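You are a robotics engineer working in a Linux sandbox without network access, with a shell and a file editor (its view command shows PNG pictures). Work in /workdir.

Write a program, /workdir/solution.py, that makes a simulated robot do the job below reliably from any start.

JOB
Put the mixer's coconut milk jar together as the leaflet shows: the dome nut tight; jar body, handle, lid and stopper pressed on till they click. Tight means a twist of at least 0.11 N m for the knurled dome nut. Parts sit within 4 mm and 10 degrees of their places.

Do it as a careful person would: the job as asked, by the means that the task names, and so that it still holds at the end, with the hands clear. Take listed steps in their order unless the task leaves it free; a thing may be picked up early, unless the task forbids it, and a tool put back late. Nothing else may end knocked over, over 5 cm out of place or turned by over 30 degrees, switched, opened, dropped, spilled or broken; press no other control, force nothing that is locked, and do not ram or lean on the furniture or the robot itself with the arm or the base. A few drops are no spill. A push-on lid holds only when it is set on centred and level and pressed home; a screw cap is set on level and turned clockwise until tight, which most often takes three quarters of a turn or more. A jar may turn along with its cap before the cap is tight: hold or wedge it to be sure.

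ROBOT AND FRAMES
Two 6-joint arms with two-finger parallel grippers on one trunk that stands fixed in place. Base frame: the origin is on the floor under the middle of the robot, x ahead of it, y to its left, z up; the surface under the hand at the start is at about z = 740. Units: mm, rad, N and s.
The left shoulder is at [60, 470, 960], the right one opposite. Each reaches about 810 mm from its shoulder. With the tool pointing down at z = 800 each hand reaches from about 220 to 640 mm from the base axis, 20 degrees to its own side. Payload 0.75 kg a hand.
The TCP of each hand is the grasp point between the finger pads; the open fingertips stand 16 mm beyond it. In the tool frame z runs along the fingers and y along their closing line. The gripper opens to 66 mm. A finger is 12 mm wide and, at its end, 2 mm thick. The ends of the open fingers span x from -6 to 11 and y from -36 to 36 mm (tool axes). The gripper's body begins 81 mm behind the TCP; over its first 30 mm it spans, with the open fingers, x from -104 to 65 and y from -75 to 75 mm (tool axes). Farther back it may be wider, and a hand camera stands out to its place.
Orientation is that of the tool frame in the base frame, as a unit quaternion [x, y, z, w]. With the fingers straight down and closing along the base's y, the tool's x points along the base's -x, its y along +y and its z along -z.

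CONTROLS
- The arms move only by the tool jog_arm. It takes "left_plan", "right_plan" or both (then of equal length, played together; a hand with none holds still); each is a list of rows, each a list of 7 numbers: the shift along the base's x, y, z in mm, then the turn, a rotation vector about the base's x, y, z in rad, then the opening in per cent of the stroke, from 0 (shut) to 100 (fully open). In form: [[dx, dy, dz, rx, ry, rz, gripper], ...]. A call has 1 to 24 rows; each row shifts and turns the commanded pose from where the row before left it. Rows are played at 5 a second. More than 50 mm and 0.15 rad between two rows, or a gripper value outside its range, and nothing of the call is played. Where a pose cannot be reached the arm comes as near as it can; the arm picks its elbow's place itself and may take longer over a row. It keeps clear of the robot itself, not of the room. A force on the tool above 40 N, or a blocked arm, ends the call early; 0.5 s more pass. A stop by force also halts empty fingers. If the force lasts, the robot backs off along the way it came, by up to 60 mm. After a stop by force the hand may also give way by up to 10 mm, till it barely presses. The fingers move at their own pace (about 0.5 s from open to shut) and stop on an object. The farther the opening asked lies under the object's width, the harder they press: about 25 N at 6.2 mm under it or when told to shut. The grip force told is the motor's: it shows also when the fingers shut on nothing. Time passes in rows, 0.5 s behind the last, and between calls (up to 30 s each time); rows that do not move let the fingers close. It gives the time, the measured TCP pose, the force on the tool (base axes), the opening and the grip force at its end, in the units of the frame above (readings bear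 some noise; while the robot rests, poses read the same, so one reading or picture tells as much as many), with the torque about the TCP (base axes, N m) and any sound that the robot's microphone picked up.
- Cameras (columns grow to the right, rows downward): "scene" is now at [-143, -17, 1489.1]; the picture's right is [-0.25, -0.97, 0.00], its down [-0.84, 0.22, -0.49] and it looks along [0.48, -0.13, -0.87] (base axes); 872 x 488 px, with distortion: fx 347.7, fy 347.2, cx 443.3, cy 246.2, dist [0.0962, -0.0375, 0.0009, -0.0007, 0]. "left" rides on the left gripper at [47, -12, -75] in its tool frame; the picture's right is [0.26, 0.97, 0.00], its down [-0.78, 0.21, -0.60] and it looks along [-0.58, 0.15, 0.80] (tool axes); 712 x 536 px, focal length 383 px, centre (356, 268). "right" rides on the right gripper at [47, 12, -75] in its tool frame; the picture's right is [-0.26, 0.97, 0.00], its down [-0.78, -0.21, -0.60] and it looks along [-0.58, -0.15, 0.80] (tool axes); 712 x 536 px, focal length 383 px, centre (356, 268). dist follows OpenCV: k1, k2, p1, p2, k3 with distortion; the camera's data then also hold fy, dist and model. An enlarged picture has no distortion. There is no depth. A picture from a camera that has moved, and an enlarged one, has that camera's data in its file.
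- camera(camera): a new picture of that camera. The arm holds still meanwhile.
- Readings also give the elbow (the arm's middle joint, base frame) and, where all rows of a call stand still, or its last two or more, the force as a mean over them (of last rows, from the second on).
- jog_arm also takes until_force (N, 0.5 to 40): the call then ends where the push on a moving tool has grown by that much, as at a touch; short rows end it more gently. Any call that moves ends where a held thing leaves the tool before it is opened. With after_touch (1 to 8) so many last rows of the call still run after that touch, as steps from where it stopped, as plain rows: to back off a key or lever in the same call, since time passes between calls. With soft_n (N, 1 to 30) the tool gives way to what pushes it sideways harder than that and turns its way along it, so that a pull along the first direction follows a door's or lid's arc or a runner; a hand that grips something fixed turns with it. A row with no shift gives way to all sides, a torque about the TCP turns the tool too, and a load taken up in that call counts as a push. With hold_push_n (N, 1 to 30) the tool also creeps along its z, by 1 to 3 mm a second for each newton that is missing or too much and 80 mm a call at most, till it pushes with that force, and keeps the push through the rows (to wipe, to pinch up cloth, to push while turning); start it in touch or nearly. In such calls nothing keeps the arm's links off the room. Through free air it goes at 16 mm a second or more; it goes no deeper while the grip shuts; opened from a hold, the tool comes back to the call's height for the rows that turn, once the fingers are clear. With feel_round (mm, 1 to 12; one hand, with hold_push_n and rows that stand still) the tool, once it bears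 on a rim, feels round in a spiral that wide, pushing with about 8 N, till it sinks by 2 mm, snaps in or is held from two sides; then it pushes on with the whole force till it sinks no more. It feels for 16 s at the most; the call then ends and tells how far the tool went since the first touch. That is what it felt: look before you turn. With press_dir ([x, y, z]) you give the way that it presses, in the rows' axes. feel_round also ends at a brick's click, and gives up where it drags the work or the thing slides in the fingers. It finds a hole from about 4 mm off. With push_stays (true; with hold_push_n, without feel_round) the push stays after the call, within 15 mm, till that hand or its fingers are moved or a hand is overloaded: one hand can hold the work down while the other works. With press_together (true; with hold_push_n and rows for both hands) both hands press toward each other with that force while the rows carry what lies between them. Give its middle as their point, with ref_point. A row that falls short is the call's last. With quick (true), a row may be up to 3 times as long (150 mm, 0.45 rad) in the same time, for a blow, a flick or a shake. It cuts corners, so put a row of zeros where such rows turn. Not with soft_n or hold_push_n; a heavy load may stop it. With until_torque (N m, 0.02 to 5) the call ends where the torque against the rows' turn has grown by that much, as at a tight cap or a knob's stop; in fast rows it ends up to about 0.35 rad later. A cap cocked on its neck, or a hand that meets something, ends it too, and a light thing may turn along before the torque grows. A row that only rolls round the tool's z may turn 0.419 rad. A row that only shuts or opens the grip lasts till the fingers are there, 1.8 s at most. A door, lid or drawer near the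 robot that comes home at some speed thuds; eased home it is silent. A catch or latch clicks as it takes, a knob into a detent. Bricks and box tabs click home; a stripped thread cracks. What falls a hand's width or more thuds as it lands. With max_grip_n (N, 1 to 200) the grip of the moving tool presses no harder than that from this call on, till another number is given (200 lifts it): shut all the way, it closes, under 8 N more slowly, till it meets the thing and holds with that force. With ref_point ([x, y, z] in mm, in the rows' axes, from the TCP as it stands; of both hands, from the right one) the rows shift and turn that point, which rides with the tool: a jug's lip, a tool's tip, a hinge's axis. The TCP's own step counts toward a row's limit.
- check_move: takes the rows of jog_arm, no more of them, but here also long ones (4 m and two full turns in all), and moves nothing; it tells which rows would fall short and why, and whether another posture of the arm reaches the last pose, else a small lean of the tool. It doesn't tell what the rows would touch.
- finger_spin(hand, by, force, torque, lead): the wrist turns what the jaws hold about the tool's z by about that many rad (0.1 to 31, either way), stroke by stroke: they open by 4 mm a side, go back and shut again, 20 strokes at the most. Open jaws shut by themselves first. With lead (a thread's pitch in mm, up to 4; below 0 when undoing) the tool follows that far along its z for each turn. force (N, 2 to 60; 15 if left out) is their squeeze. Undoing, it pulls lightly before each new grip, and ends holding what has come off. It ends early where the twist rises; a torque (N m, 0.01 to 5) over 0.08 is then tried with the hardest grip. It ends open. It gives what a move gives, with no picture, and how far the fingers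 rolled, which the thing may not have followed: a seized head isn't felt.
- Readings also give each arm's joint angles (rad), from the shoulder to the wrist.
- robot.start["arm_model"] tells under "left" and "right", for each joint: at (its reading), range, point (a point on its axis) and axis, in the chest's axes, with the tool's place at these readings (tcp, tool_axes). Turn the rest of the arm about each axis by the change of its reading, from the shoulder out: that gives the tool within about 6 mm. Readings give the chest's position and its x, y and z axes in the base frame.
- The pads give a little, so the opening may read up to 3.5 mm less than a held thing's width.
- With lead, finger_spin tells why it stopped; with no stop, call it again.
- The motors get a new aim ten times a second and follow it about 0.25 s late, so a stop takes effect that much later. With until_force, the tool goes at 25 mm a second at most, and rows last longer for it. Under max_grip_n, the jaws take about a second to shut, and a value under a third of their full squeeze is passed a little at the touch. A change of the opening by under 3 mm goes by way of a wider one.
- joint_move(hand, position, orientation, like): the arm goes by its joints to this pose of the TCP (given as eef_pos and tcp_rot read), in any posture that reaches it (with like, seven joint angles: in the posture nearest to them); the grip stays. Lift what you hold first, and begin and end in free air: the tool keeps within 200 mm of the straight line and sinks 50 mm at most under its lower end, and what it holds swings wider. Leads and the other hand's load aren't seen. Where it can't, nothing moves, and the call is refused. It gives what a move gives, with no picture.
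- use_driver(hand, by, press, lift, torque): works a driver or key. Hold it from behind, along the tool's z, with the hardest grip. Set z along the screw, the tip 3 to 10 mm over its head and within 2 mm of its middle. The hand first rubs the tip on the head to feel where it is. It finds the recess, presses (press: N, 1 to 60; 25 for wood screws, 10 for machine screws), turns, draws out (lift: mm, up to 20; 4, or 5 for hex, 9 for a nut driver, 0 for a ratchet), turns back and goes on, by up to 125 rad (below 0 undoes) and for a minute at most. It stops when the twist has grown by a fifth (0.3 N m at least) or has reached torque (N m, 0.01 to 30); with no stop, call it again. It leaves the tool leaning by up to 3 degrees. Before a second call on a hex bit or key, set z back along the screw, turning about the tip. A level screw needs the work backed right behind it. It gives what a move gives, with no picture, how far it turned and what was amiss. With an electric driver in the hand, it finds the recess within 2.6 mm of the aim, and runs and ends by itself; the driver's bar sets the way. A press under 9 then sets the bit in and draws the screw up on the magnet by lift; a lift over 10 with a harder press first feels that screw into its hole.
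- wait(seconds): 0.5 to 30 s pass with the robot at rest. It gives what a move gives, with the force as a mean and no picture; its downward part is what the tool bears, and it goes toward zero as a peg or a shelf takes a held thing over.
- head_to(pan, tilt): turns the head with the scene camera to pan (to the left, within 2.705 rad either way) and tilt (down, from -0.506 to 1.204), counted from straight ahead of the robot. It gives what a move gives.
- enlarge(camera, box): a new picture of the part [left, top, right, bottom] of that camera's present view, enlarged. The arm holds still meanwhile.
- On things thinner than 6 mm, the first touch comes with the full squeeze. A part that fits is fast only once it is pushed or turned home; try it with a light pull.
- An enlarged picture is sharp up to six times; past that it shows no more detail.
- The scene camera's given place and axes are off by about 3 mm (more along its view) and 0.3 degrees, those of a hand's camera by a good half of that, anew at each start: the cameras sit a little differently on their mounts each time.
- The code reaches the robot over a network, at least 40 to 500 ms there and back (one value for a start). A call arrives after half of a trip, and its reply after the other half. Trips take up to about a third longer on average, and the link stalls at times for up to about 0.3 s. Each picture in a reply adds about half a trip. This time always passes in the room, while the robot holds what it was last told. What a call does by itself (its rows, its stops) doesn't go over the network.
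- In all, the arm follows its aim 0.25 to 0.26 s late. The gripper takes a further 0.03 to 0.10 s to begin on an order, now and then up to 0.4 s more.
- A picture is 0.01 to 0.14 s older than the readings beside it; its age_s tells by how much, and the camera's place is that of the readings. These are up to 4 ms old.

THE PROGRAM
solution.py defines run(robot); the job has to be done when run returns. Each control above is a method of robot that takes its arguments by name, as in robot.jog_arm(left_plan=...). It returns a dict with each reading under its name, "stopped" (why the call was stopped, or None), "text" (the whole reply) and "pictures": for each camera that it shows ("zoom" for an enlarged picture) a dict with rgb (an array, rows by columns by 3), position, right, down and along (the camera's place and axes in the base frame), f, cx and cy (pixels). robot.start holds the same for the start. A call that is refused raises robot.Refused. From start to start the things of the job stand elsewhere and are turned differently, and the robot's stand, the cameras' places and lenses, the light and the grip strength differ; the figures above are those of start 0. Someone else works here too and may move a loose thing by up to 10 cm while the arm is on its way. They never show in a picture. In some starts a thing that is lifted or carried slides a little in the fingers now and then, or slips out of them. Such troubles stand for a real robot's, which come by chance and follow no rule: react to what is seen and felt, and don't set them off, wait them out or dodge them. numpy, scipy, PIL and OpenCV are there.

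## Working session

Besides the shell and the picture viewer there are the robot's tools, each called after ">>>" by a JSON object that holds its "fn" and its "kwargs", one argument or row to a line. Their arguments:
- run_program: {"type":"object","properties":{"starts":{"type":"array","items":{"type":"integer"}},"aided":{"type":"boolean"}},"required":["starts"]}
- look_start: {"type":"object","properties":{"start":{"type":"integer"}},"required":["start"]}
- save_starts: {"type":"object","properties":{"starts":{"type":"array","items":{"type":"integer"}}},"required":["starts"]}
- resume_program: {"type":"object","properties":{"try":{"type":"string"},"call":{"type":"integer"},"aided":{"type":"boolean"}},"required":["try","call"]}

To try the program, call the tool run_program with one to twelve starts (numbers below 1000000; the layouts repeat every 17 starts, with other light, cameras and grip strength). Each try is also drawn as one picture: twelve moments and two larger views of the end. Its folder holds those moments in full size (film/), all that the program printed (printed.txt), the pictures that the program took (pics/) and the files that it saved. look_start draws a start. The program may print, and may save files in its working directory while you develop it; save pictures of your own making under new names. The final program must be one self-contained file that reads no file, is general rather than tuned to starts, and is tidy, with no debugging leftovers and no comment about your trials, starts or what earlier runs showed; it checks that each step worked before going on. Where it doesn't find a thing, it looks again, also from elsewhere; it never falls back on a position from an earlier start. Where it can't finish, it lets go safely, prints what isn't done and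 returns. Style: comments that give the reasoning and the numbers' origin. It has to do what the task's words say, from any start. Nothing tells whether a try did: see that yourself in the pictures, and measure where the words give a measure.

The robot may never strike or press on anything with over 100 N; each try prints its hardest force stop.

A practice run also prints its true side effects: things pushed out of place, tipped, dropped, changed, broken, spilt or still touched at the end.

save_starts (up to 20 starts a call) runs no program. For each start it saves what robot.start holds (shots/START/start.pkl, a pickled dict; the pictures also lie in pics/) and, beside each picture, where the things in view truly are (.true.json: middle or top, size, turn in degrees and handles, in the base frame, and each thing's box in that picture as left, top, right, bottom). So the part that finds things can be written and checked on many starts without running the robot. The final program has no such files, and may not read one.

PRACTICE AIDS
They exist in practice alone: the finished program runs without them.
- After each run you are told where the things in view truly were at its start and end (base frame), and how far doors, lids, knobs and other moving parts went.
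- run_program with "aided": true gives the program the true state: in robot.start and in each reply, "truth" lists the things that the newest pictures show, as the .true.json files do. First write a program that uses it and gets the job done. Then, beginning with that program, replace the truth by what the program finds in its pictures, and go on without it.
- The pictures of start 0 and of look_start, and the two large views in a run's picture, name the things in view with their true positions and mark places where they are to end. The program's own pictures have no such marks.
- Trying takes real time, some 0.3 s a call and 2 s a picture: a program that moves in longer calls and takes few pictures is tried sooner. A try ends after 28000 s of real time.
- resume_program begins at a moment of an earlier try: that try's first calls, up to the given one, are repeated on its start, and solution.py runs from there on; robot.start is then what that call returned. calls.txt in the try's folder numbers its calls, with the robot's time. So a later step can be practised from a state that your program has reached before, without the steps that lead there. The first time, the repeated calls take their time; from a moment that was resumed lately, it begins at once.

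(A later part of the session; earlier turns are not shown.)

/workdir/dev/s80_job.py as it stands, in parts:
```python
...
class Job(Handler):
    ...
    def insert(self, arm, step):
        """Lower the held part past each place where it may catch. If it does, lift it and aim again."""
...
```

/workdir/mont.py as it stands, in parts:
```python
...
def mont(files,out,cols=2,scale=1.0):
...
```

View /tmp/m.png

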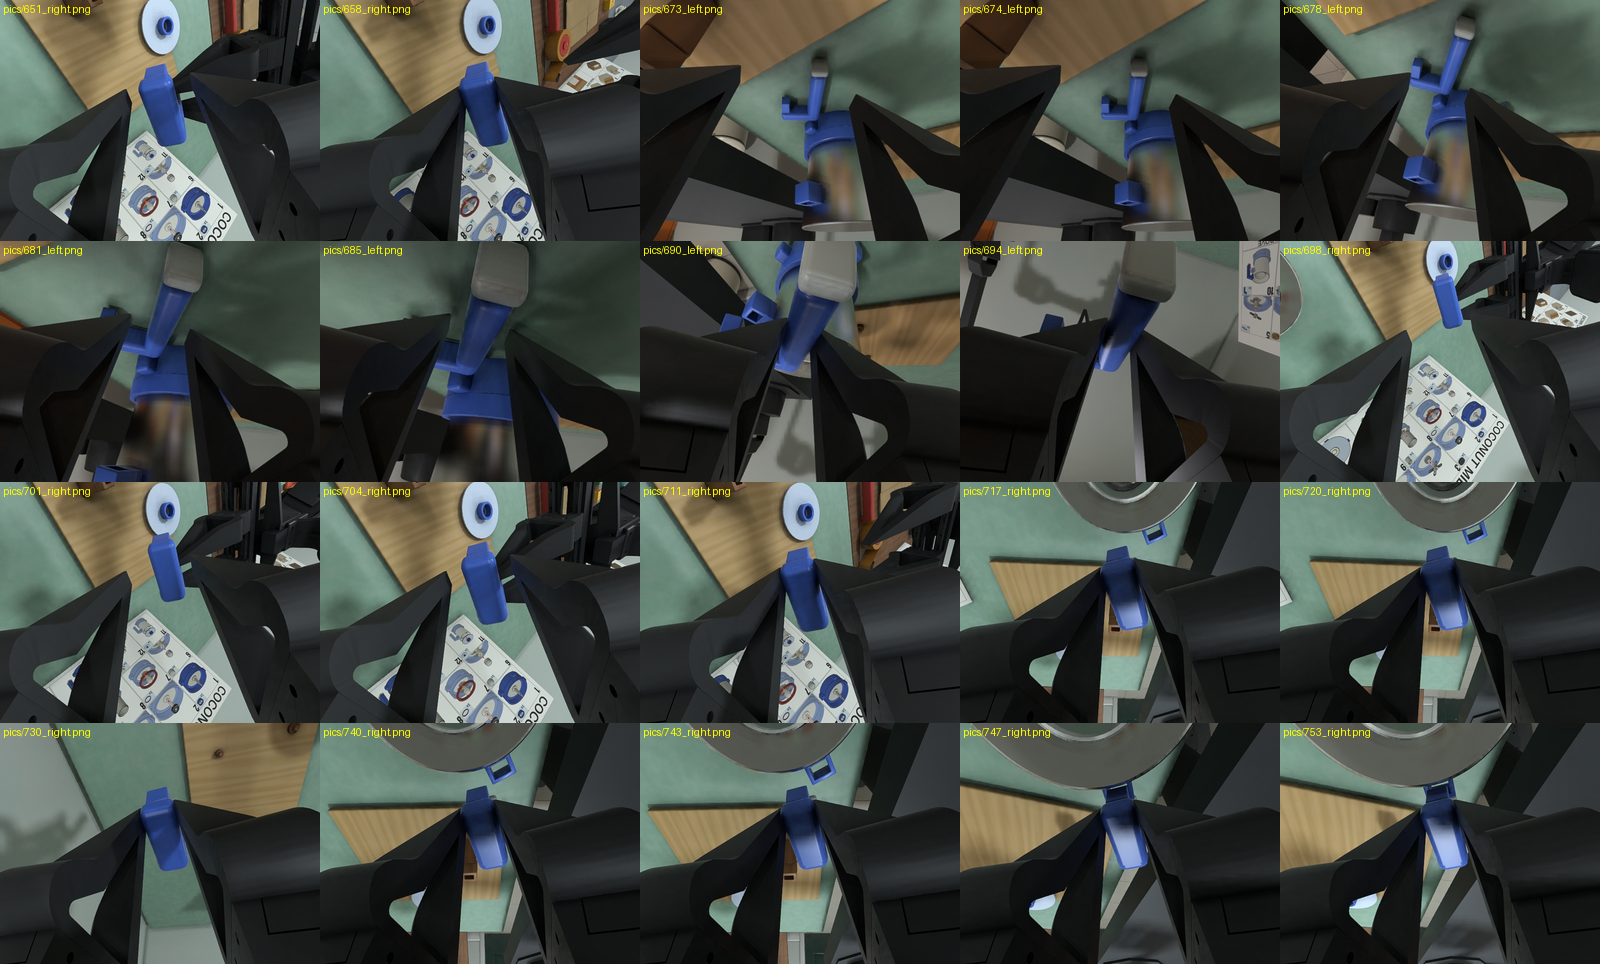

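>>> {"fn": "run_program", "kwargs": {
  "starts": [115,116,117,118,119,120,121,130,134,136],
  "aided": false
}}

```text
start 115: the program ran to its end; ended at 818 s after 749 calls; force stops 0; side effects: none; picture: runs/058_start115/film.png
truly, at the start (base frame, mm): jar foot middle [374.0, -139.0, 779.0], turned -144.0 degrees; black seal bush middle [289.0, -296.0, 763.0], turned -90.0 degrees; four-armed beater middle [289.0, -426.0, 763.0], turned -90.0 degrees; brass spacer middle [354.0, -296.0, 763.0], turned -90.0 degrees; two-armed beater middle [369.0, -426.0, 763.0], turned -90.0 degrees; red gasket middle [450.0, -319.0, 756.0], turned -53.0 degrees; filter sleeve middle [507.0, 303.0, 796.0], turned -161.0 degrees; knurled dome nut middle [571.0, -340.0, 750.0], turned -27.0 degrees; jar body middle [504.0, 79.0, 804.0], turned 97.0 degrees; jar handle middle [306.0, -1.0, 795.0], turned -31.0 degrees; milk jar lid middle [345.0, 268.0, 766.0], turned 122.0 degrees; white stopper middle [517.0, -196.0, 756.0], turned -90.0 degrees; beater parts board middle [389.0, -371.0, 753.0], turned -90.0 degrees; jar parts board middle [417.0, 132.0, 788.0], turned -86.0 degrees; jar leaflet middle [753.0, -163.0, 873.0], turned -87.0 degrees
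truly, at the end (base frame, mm): jar foot middle [361.0, -152.0, 779.0], turned 42.0 degrees; four-armed beater middle [361.0, -152.0, 787.0], turned 41.0 degrees; two-armed beater middle [361.0, -152.0, 803.0], turned 41.0 degrees; filter sleeve middle [362.0, -152.0, 819.0], turned 128.0 degrees; knurled dome nut middle [361.0, -152.0, 817.0], turned 159.0 degrees; jar body middle [354.0, -144.0, 831.0], turned 132.0 degrees; jar handle middle [302.0, -85.0, 835.0], turned 132.0 degrees; milk jar lid middle [361.0, -152.0, 890.0], turned -52.0 degrees; white stopper middle [361.0, -152.0, 911.0], turned -81.0 degrees; beater parts board middle [389.0, -371.0, 753.0], turned -90.0 degrees; red tape gun middle [522.0, 568.0, 769.0], turned 0.0 degrees; brown carton right bottom flap middle [407.0, 758.0, 744.0], turned to -0.0 degrees (shut 90.0, open 0.0)
truly, parts that move: brown carton right bottom flap turns from 90 (shut) to 0 (open) degrees: -0 at the start, -0 to -0 on the way, -0 at the end; brown carton right wall turns from 90 (shut) to 0 (open) degrees: 2 at the start, 2 to 2 on the way, 2 at the end
The jar is put together.

start 116: the program ran to its end; ended at 1023 s after 740 calls; force stops 0; side effects: none; picture: runs/058_start116/film.png
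truly, at the start (base frame, mm): jar foot middle [465.0, -181.0, 779.0], turned -10.0 degrees; black seal bush middle [288.0, -340.0, 763.0], turned -90.0 degrees; four-armed beater middle [288.0, -470.0, 763.0], turned -90.0 degrees; brass spacer middle [353.0, -340.0, 763.0], turned -90.0 degrees; two-armed beater middle [368.0, -470.0, 763.0], turned -90.0 degrees; red gasket middle [489.0, -542.0, 754.0], turned -39.0 degrees; filter sleeve middle [474.0, 260.0, 789.0], turned -120.0 degrees; knurled dome nut middle [502.0, -448.0, 762.0], turned 6.0 degrees; jar body middle [492.0, 14.0, 804.0], turned 162.0 degrees; jar handle middle [279.0, -187.0, 755.0], turned 131.0 degrees; milk jar lid middle [324.0, 223.0, 766.0], turned -167.0 degrees; white stopper middle [415.0, -435.0, 768.0], turned -95.0 degrees; jar parts board middle [365.0, 84.0, 788.0], turned -89.0 degrees; beater parts board middle [388.0, -415.0, 753.0], turned -90.0 degrees; jar leaflet middle [715.0, -239.0, 873.0], turned -85.0 degrees
truly, at the end (base frame, mm): jar foot middle [405.0, -124.0, 779.0], turned -170.0 degrees; four-armed beater middle [405.0, -125.0, 787.0], turned 10.0 degrees; two-armed beater middle [405.0, -125.0, 803.0], turned 98.0 degrees; red gasket middle [406.0, -124.0, 774.0], turned -75.0 degrees; filter sleeve middle [407.0, -124.0, 819.0], turned -173.0 degrees; knurled dome nut middle [405.0, -124.0, 817.0], turned -135.0 degrees; jar body middle [395.0, -126.0, 831.0], turned -170.0 degrees; jar handle middle [317.0, -140.0, 835.0], turned -170.0 degrees; milk jar lid middle [405.0, -124.0, 890.0], turned 53.0 degrees; white stopper middle [405.0, -124.0, 911.0], turned -66.0 degrees; beater parts board middle [388.0, -415.0, 753.0], turned -90.0 degrees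; red tape gun middle [522.0, 518.0, 769.0], turned 0.0 degrees; brown carton right bottom flap middle [407.0, 708.0, 744.0], turned to -0.0 degrees (shut 90.0, open 0.0); brown carton back bottom flap middle [403.0, 741.0, 751.0], turned to 0.0 degrees (shut 90.0, open 0.0); brown carton right wall middle [493.0, 708.0, 744.0], turned to 2.0 degrees (shut 90.0, open 0.0); brown carton back wall middle [493.0, 741.0, 751.0], turned to 178.0 degrees (shut 90.0, open 0.0)
truly, parts that move: brown carton right bottom flap turns from 90 (shut) to 0 (open) degrees: -0 at the start, -0 to -0 on the way, -0 at the end; brown carton back bottom flap turns from 90 (shut) to 0 (open) degrees: 0 at the start, 0 to 0 on the way, 0 at the end; brown carton right wall turns from 90 (shut) to 0 (open) degrees: 2 at the start, 2 to 2 on the way, 2 at the end; brown carton back wall turns from 90 (shut) to 0 (open) degrees: 178 at the start, 178 to 178 on the way, 178 at the end
The jar is put together.

start 117: the program ran to its end; ended at 1055 s after 842 calls; force stops 0; side effects: none; picture: runs/058_start117/film.png
truly, at the start (base frame, mm): jar foot middle [540.0, -114.0, 779.0], turned -120.0 degrees; black seal bush middle [372.0, -274.0, 763.0], turned -92.0 degrees; four-armed beater middle [368.0, -403.0, 763.0], turned -92.0 degrees; brass spacer middle [437.0, -276.0, 763.0], turned -92.0 degrees; two-armed beater middle [447.0, -406.0, 763.0], turned -92.0 degrees; red gasket middle [576.0, -498.0, 752.0], turned -127.0 degrees; filter sleeve middle [635.0, 301.0, 795.0], turned -180.0 degrees; knurled dome nut middle [563.0, -252.0, 762.0], turned -175.0 degrees; jar body middle [625.0, 134.0, 804.0], turned 76.0 degrees; jar handle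 middle [422.0, -3.0, 762.0], turned -146.0 degrees; milk jar lid middle [445.0, 261.0, 767.0], turned -121.0 degrees; white stopper middle [399.0, -92.0, 756.0], turned -75.0 degrees; beater parts board middle [469.0, -352.0, 753.0], turned -92.0 degrees; jar parts board middle [489.0, 132.0, 788.0], turned -88.0 degrees
truly, at the end (base frame, mm): jar foot middle [480.0, -162.0, 779.0], turned 14.0 degrees; red gasket middle [479.0, -163.0, 774.0], turned 133.0 degrees; jar body middle [482.0, -172.0, 831.0], turned -75.0 degrees; jar handle middle [503.0, -249.0, 835.0], turned -75.0 degrees; milk jar lid middle [480.0, -162.0, 890.0], turned -33.0 degrees; white stopper middle [480.0, -162.0, 911.0], turned 88.0 degrees; beater parts board middle [469.0, -353.0, 753.0], turned -92.0 degrees; red tape gun middle [622.0, 568.0, 769.0], turned 0.0 degrees
truly, parts that move: brown carton right wall turns from 90 (shut) to 0 (open) degrees: 2 at the start, 2 to 2 on the way, 2 at the end; brown carton right bottom flap turns from 90 (shut) to 0 (open) degrees: -0 at the start, -0 to -0 on the way, -0 at the end
The jar is put together.

start 118: the program ran to its end; ended at 1175 s after 781 calls; force stops 0; side effects: none; picture: runs/058_start118/film.png
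truly, at the start (base frame, mm): jar foot middle [528.0, -188.0, 779.0], turned -94.0 degrees; black seal bush middle [371.0, -349.0, 763.0], turned -88.0 degrees; four-armed beater middle [374.0, -479.0, 763.0], turned -88.0 degrees; brass spacer middle [436.0, -348.0, 763.0], turned -88.0 degrees; two-armed beater middle [454.0, -477.0, 763.0], turned -88.0 degrees; red gasket middle [394.0, -269.0, 751.0], turned -88.0 degrees; filter sleeve middle [491.0, 217.0, 801.0], turned -160.0 degrees; knurled dome nut middle [344.0, -137.0, 750.0], turned -127.0 degrees; jar body middle [515.0, 41.0, 804.0], turned -84.0 degrees; jar handle middle [324.0, 124.0, 763.0], turned -127.0 degrees; milk jar lid middle [347.0, 247.0, 762.0], turned 117.0 degrees; white stopper middle [569.0, -562.0, 756.0], turned -59.0 degrees; jar parts board middle [440.0, 89.0, 788.0], turned -84.0 degrees; beater parts board middle [473.0, -422.0, 753.0], turned -88.0 degrees
truly, at the end (base frame, mm): jar foot middle [442.0, -120.0, 779.0], turned 85.0 degrees; four-armed beater middle [442.0, -119.0, 787.0], turned 175.0 degrees; two-armed beater middle [442.0, -120.0, 803.0], turned -5.0 degrees; red gasket middle [442.0, -121.0, 774.0], turned -124.0 degrees; filter sleeve middle [442.0, -122.0, 819.0], turned -114.0 degrees; knurled dome nut middle [442.0, -120.0, 817.0], turned 44.0 degrees; jar body middle [431.0, -119.0, 831.0], turned 176.0 degrees; jar handle middle [352.0, -113.0, 835.0], turned 177.0 degrees; milk jar lid middle [442.0, -120.0, 890.0], turned -16.0 degrees; white stopper middle [442.0, -120.0, 911.0], turned -87.0 degrees; beater parts board middle [472.0, -422.0, 753.0], turned -88.0 degrees; red tape gun middle [572.0, 518.0, 769.0], turned 0.0 degrees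; brown carton right bottom flap middle [457.0, 708.0, 744.0], turned to -0.0 degrees (shut 90.0, open 0.0); brown carton back bottom flap middle [453.0, 741.0, 751.0], turned to 0.0 degrees (shut 90.0, open 0.0)
truly, parts that move: brown carton right bottom flap turns from 90 (shut) to 0 (open) degrees: -0 at the start, -0 to -0 on the way, -0 at the end; brown carton back bottom flap turns from 90 (shut) to 0 (open) degrees: 0 at the start, 0 to 0 on the way, 0 at the end
The jar is put together.

start 119: the program ran to its end; ended at 1202 s after 842 calls; force stops 0; side effects: none; picture: runs/058_start119/film.png
truly, at the start (base frame, mm): jar foot middle [456.0, -72.0, 779.0], turned -103.0 degrees; black seal bush middle [328.0, -251.0, 763.0], turned -86.0 degrees; four-armed beater middle [337.0, -380.0, 763.0], turned -86.0 degrees; brass spacer middle [393.0, -246.0, 763.0], turned -86.0 degrees; two-armed beater middle [417.0, -375.0, 763.0], turned -86.0 degrees; red gasket middle [503.0, -368.0, 756.0], turned -108.0 degrees; filter sleeve middle [534.0, 298.0, 801.0], turned 103.0 degrees; knurled dome nut middle [282.0, -247.0, 762.0], turned -24.0 degrees; jar body middle [520.0, 152.0, 804.0], turned -97.0 degrees; jar handle middle [355.0, -30.0, 755.0], turned -164.0 degrees; milk jar lid middle [392.0, 292.0, 767.0], turned -97.0 degrees; white stopper middle [473.0, -250.0, 768.0], turned -171.0 degrees; beater parts board middle [433.0, -319.0, 753.0], turned -86.0 degrees; jar parts board middle [458.0, 216.0, 788.0], turned -97.0 degrees
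truly, at the end (base frame, mm): jar foot middle [371.0, -138.0, 779.0], turned 13.0 degrees; four-armed beater middle [371.0, -137.0, 787.0], turned 104.0 degrees; two-armed beater middle [371.0, -138.0, 803.0], turned 100.0 degrees; filter sleeve middle [371.0, -139.0, 819.0], turned 12.0 degrees; knurled dome nut middle [371.0, -138.0, 817.0], turned 158.0 degrees; jar body middle [361.0, -140.0, 831.0], turned -168.0 degrees; jar handle middle [283.0, -157.0, 835.0], turned -167.0 degrees; milk jar lid middle [371.0, -138.0, 890.0], turned 72.0 degrees; white stopper middle [371.0, -138.0, 911.0], turned -143.0 degrees; beater parts board middle [433.0, -319.0, 753.0], turned -86.0 degrees; jar parts board middle [458.0, 216.0, 788.0], turned -97.0 degrees; red tape gun middle [572.0, 618.0, 769.0], turned 0.0 degrees
the nut is not where it was
The jar is put together.

start 120: the program ran to its end; ended at 1484 s after 916 calls; force stops 0; side effects: none; picture: runs/058_start120/film.png
truly, at the start (base frame, mm): jar foot middle [476.0, -47.0, 779.0], turned -91.0 degrees; black seal bush middle [338.0, -240.0, 763.0], turned -90.0 degrees; four-armed beater middle [338.0, -370.0, 763.0], turned -90.0 degrees; brass spacer middle [403.0, -240.0, 763.0], turned -90.0 degrees; two-armed beater middle [418.0, -370.0, 763.0], turned -90.0 degrees; red gasket middle [335.0, -142.0, 744.0], turned 79.0 degrees; filter sleeve middle [323.0, 110.0, 801.0], turned -59.0 degrees; knurled dome nut middle [582.0, -81.0, 750.0], turned 82.0 degrees; jar body middle [506.0, 353.0, 799.0], turned -157.0 degrees; jar handle middle [629.0, 197.0, 751.0], turned 90.0 degrees; milk jar lid middle [320.0, 266.0, 767.0], turned 178.0 degrees; white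 stopper middle [479.0, -481.0, 755.0], turned 144.0 degrees; jar parts board middle [411.0, 179.0, 788.0], turned -93.0 degrees; beater parts board middle [438.0, -315.0, 753.0], turned -90.0 degrees
truly, at the end (base frame, mm): jar foot middle [369.0, -45.0, 779.0], turned 41.0 degrees; jar body middle [362.0, -37.0, 831.0], turned 130.0 degrees; jar handle middle [311.0, 23.0, 835.0], turned 130.0 degrees; milk jar lid middle [369.0, -45.0, 890.0], turned -1.0 degrees; white stopper middle [369.0, -45.0, 911.0], turned -7.0 degrees; beater parts board middle [438.0, -315.0, 753.0], turned -90.0 degrees; red tape gun middle [572.0, 618.0, 769.0], turned 0.0 degrees; jar parts board middle [411.0, 179.0, 788.0], turned -93.0 degrees
truly, parts that move: brown carton right bottom flap turns from 90 (shut) to 0 (open) degrees: -0 at the start, -0 to -0 on the way, -0 at the end
the fingers missed the body
the fingers missed the body
The jar is put together.

start 121: the program ran to its end; ended at 1216 s after 843 calls; force stops 0; side effects: none; picture: runs/058_start121/film.png
truly, at the start (base frame, mm): jar foot middle [361.0, -80.0, 779.0], turned -106.0 degrees; black seal bush middle [309.0, -264.0, 763.0], turned -88.0 degrees; four-armed beater middle [314.0, -394.0, 763.0], turned -88.0 degrees; brass spacer middle [374.0, -262.0, 763.0], turned -88.0 degrees; two-armed beater middle [393.0, -391.0, 763.0], turned -88.0 degrees; red gasket middle [536.0, -416.0, 756.0], turned 146.0 degrees; filter sleeve middle [501.0, 348.0, 795.0], turned 135.0 degrees; knurled dome nut middle [470.0, -154.0, 752.0], turned -4.0 degrees; jar body middle [555.0, 109.0, 804.0], turned 116.0 degrees; jar handle middle [487.0, -2.0, 755.0],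 turned -22.0 degrees; milk jar lid middle [361.0, 208.0, 767.0], turned 98.0 degrees; white stopper middle [624.0, -102.0, 756.0], turned 77.0 degrees; beater parts board middle [412.0, -335.0, 753.0], turned -88.0 degrees; jar parts board middle [438.0, 180.0, 788.0], turned -90.0 degrees
truly, at the end (base frame, mm): jar foot middle [322.0, -94.0, 779.0], turned 103.0 degrees; four-armed beater middle [322.0, -93.0, 787.0], turned -168.0 degrees; two-armed beater middle [322.0, -94.0, 803.0], turned 12.0 degrees; red gasket middle [322.0, -94.0, 774.0], turned 87.0 degrees; knurled dome nut middle [322.0, -94.0, 817.0], turned 116.0 degrees; jar body middle [320.0, -83.0, 831.0], turned 103.0 degrees; jar handle middle [302.0, -6.0, 835.0], turned 104.0 degrees; milk jar lid middle [322.0, -94.0, 890.0], turned -158.0 degrees; white stopper middle [322.0, -94.0, 911.0], turned 50.0 degrees; beater parts board middle [411.0, -336.0, 753.0], turned -88.0 degrees; red tape gun middle [572.0, 618.0, 769.0], turned 0.0 degrees; jar parts board middle [438.0, 180.0, 788.0], turned -90.0 degrees
truly, parts that move: brown carton right bottom flap turns from 90 (shut) to 0 (open) degrees: -0 at the start, -0 to -0 on the way, -0 at the end
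the right arm was stopped: stopped in row 9 (right hand): the held thing left the tool; the commanded pose is now the measured one
The jar is put together.

start 130: the program ran to its end; ended at 992 s after 915 calls; force stops 0; side effects: none; picture: runs/058_start130/film.png
truly, at the start (base frame, mm): jar foot middle [468.0, -75.0, 779.0], turned -90.0 degrees; black seal bush middle [321.0, -303.0, 763.0], turned -80.0 degrees; four-armed beater middle [344.0, -431.0, 763.0], turned -80.0 degrees; brass spacer middle [385.0, -292.0, 763.0], turned -80.0 degrees; two-armed beater middle [423.0, -417.0, 763.0], turned -80.0 degrees; red gasket middle [572.0, -362.0, 756.0], turned 117.0 degrees; filter sleeve middle [491.0, 340.0, 796.0], turned -60.0 degrees; knurled dome nut middle [364.0, -102.0, 750.0], turned 147.0 degrees; jar body middle [569.0, 179.0, 804.0], turned -172.0 degrees; jar handle middle [425.0, 7.0, 753.0], turned 118.0 degrees; milk jar lid middle [353.0, 333.0, 764.0], turned -103.0 degrees; white stopper middle [608.0, -242.0, 755.0], turned -46.0 degrees; jar parts board middle [438.0, 180.0, 788.0], turned -90.0 degrees; beater parts board middle [433.0, -359.0, 753.0], turned -80.0 degrees
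truly, at the end (base frame, mm): jar foot middle [444.0, -136.0, 779.0], turned 16.0 degrees; jar body middle [434.0, -139.0, 831.0], turned -164.0 degrees; jar handle middle [357.0, -162.0, 835.0], turned -164.0 degrees; milk jar lid middle [444.0, -136.0, 890.0], turned 95.0 degrees; white stopper middle [444.0, -136.0, 911.0], turned 10.0 degrees; beater parts board middle [432.0, -359.0, 753.0], turned -79.0 degrees; red tape gun middle [572.0, 618.0, 769.0], turned 0.0 degrees; jar parts board middle [438.0, 180.0, 788.0], turned -90.0 degrees
truly, parts that move: brown carton right bottom flap turns from 90 (shut) to 0 (open) degrees: -0 at the start, -0 to -0 on the way, -0 at the end
the nut is not where it was
the gasket is not in its seat
no hand can take the handle or draw it to more room
the stopper is not where it was
The jar is put together.

start 134: the program ran to its end; ended at 859 s after 799 calls; force stops 0; side effects: none; picture: runs/058_start134/film.png
truly, at the start (base frame, mm): jar foot middle [540.0, -114.0, 779.0], turned -120.0 degrees; black seal bush middle [372.0, -274.0, 763.0], turned -92.0 degrees; four-armed beater middle [368.0, -403.0, 763.0], turned -92.0 degrees; brass spacer middle [437.0, -276.0, 763.0], turned -92.0 degrees; two-armed beater middle [447.0, -406.0, 763.0], turned -92.0 degrees; red gasket middle [576.0, -498.0, 752.0], turned -127.0 degrees; filter sleeve middle [635.0, 301.0, 795.0], turned -180.0 degrees; knurled dome nut middle [563.0, -252.0, 762.0], turned -175.0 degrees; jar body middle [625.0, 134.0, 804.0], turned 76.0 degrees; jar handle middle [422.0, -3.0, 762.0], turned -146.0 degrees; milk jar lid middle [445.0, 261.0, 767.0], turned -121.0 degrees; white stopper middle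 [399.0, -92.0, 756.0], turned -75.0 degrees; beater parts board middle [469.0, -352.0, 753.0], turned -92.0 degrees; jar parts board middle [489.0, 132.0, 788.0], turned -88.0 degrees
truly, at the end (base frame, mm): jar foot middle [481.0, -154.0, 779.0], turned 19.0 degrees; jar body middle [478.0, -144.0, 831.0], turned 109.0 degrees; jar handle middle [452.0, -69.0, 835.0], turned 109.0 degrees; milk jar lid middle [481.0, -154.0, 890.0], turned 169.0 degrees; white stopper middle [481.0, -154.0, 911.0], turned -84.0 degrees; beater parts board middle [470.0, -352.0, 753.0], turned -92.0 degrees; red tape gun middle [622.0, 568.0, 769.0], turned 0.0 degrees
truly, parts that move: brown carton right wall turns from 90 (shut) to 0 (open) degrees: 2 at the start, 2 to 2 on the way, 2 at the end
The jar is put together.

start 136: the program ran to its end; ended at 852 s after 764 calls; force stops 0; side effects: none; picture: runs/058_start136/film.png
truly, at the start (base frame, mm): jar foot middle [456.0, -72.0, 779.0], turned -103.0 degrees; black seal bush middle [328.0, -251.0, 763.0], turned -86.0 degrees; four-armed beater middle [337.0, -380.0, 763.0], turned -86.0 degrees; brass spacer middle [393.0, -246.0, 763.0], turned -86.0 degrees; two-armed beater middle [417.0, -375.0, 763.0], turned -86.0 degrees; red gasket middle [503.0, -368.0, 756.0], turned -108.0 degrees; filter sleeve middle [534.0, 298.0, 801.0], turned 103.0 degrees; knurled dome nut middle [282.0, -247.0, 762.0], turned -24.0 degrees; jar body middle [520.0, 152.0, 804.0], turned -97.0 degrees; jar handle middle [355.0, -30.0, 755.0], turned -164.0 degrees; milk jar lid middle [392.0, 292.0, 767.0], turned -97.0 degrees; white stopper middle [473.0, -250.0, 768.0], turned -171.0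 degrees; beater parts board middle [433.0, -319.0, 753.0], turned -86.0 degrees; jar parts board middle [458.0, 216.0, 788.0], turned -97.0 degrees
truly, at the end (base frame, mm): jar foot middle [356.0, -133.0, 779.0], turned 7.0 degrees; four-armed beater middle [356.0, -133.0, 787.0], turned -174.0 degrees; two-armed beater middle [356.0, -133.0, 803.0], turned 96.0 degrees; red gasket middle [354.0, -133.0, 774.0], turned -157.0 degrees; filter sleeve middle [353.0, -132.0, 819.0], turned 18.0 degrees; knurled dome nut middle [356.0, -133.0, 817.0], turned 145.0 degrees; jar body middle [357.0, -143.0, 831.0], turned -84.0 degrees; jar handle middle [366.0, -222.0, 835.0], turned -83.0 degrees; milk jar lid middle [356.0, -133.0, 890.0], turned -40.0 degrees; white stopper middle [356.0, -133.0, 911.0], turned -153.0 degrees; beater parts board middle [433.0, -319.0, 753.0], turned -86.0 degrees; jar parts board middle [458.0, 216.0, 788.0], turned -97.0 degrees; red tape gun middle [572.0, 618.0, 769.0], turned 0.0 degrees
the sleeve is not in its seat
The jar is put together.
```

```bash
cd /workdir; cat > /tmp/inner.py <<'EOF'
import sys,glob,os,json,cv2,numpy as np
sys.path.insert(0,'/workdir'); from mont import mont
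out=[]
for run in sys.argv[2:]:
    P=sorted(glob.glob('/workdir/runs/%s/pics/*_zoom.png'%run),key=lambda p:int(os.path.basename(p).split('_')[0]))
    P=P[len(P)*4//10:len(P)*9//10]; S=[]
    for p in P:
        im=cv2.imread(p,cv2.IMREAD_REDUCED_COLOR_4).astype(int); b,g,r=im.transpose(2,0,1)
        red=(r>1.9*g)&(r>1.9*b)&(r>50); blue=(b>1.5*g)&(b>1.9*r)&(b>50)
        both=(cv2.dilate(blue.astype('u1'),np.ones((5,5)))>0)&red
        S.append((p,im.shape[1]>200,both.sum()))
    head=[s for s in S if s[1] and s[2]>15]
    out+=[max(head,key=lambda s:s[2])[0] if head else P[0], [s for s in S if not s[1] and s[2]>8][-1][0]]
mont(out,sys.argv[1],6,0.36)
EOF
rm -f /tmp/m.png; OMP_NUM_THREADS=1 python3 /tmp/inner.py /tmp/m.png 057_start105 057_start108 057_start112 057_start113 058_start117 058_start120 058_start130 058_start134 058_start136
```

```text
(no output)
```

View /tmp/m.png

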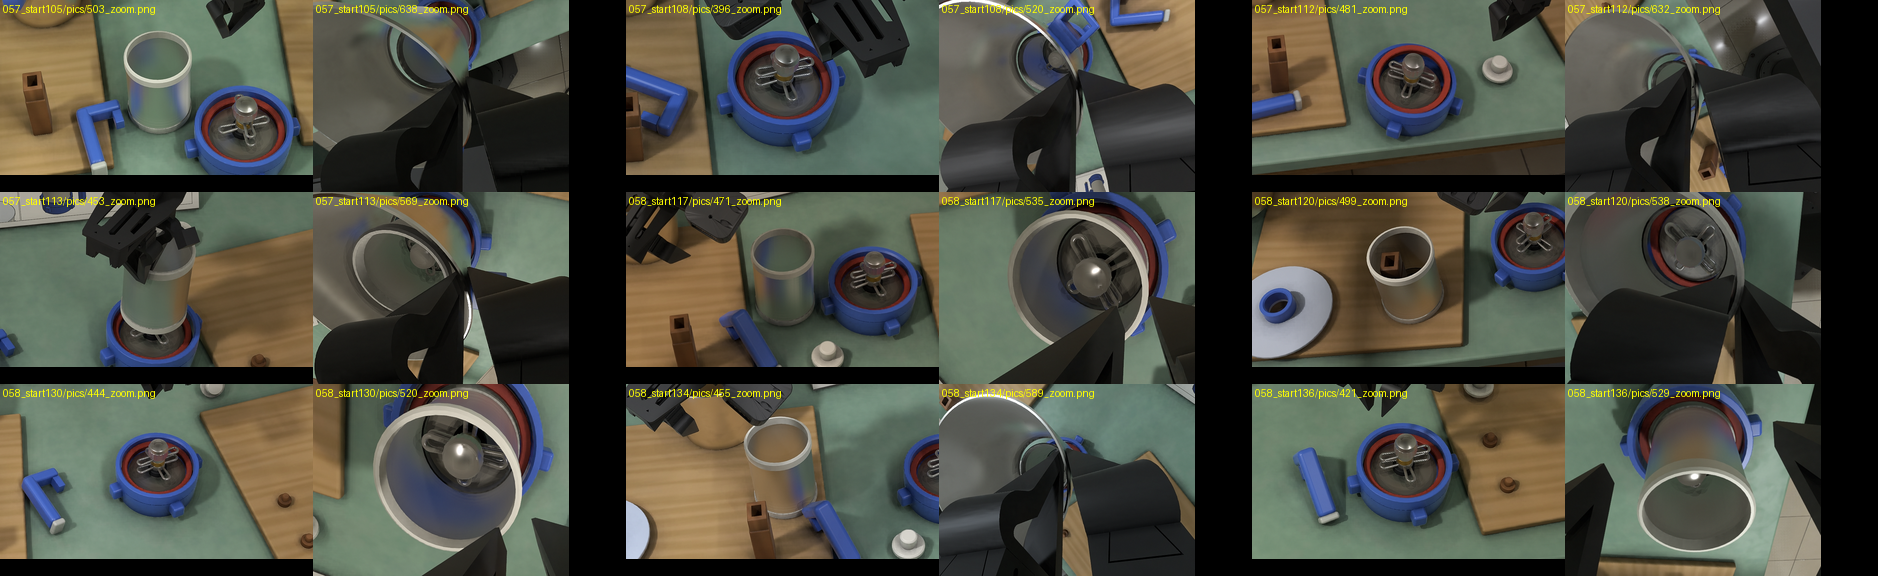

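```bash
cd /workdir; cat > /tmp/sb.py <<'EOF'
import sys,glob,os
sys.path.insert(0,'/workdir'); from mont import mont
from PIL import Image
out=[]
for run in sys.argv[2:]:
    P={int(os.path.basename(p).split('_')[0]):p for p in glob.glob('/workdir/runs/%s/pics/*.png'%run)}
    head={n for n,p in P.items() if 'zoom' in p and Image.open(p).width>800}
    for n in sorted(P):
        if n>20 and all(n+k in head for k in range(6)) and n+6 not in head:
            wide=[k for k in sorted(P) if 'zoom' not in P[k]]
            b=[k for k in wide if k<n][-4:]; a=[k for k in wide if k>n][1:3]
            out+=[P[k] for k in b+a]; print(run,n,b,a)
mont(out,sys.argv[1],6,0.42)
EOF
rm -f /tmp/m.png /tmp/m2.png; python3 /tmp/sb.py /tmp/m.png 058_start119 058_start121 058_start130; python3 /tmp/sb.py /tmp/m2.png 058_start120 058_start136 057_start108 057_start112; grep joint_move runs/058_start121/calls.txt
```

```text
058_start119 258 [245, 246, 251, 254] [267, 271]
058_start119 611 [592, 593, 599, 602] [619, 623]
058_start121 450 [437, 440, 442, 445] [459, 463]
058_start130 256 [243, 244, 249, 252] [265, 269]
058_start130 414 [396, 399, 402, 409] [422, 425]
058_start130 588 [568, 579, 583, 584] [597, 601]
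058_start130 867 [838, 842, 845, 847] [875, 879]
058_start120 595 [576, 580, 583, 586] [603, 608]
058_start120 622 [603, 608, 611, 615] [630, 634]
058_start136 513 [493, 498, 502, 509] [521, 524]
057_start108 369 [352, 355, 358, 364] [377, 380]
057_start112 468 [449, 454, 457, 464] [476, 479]
1 1.0 s joint_move
2 2.1 s joint_move
404 618.4 s joint_move
```

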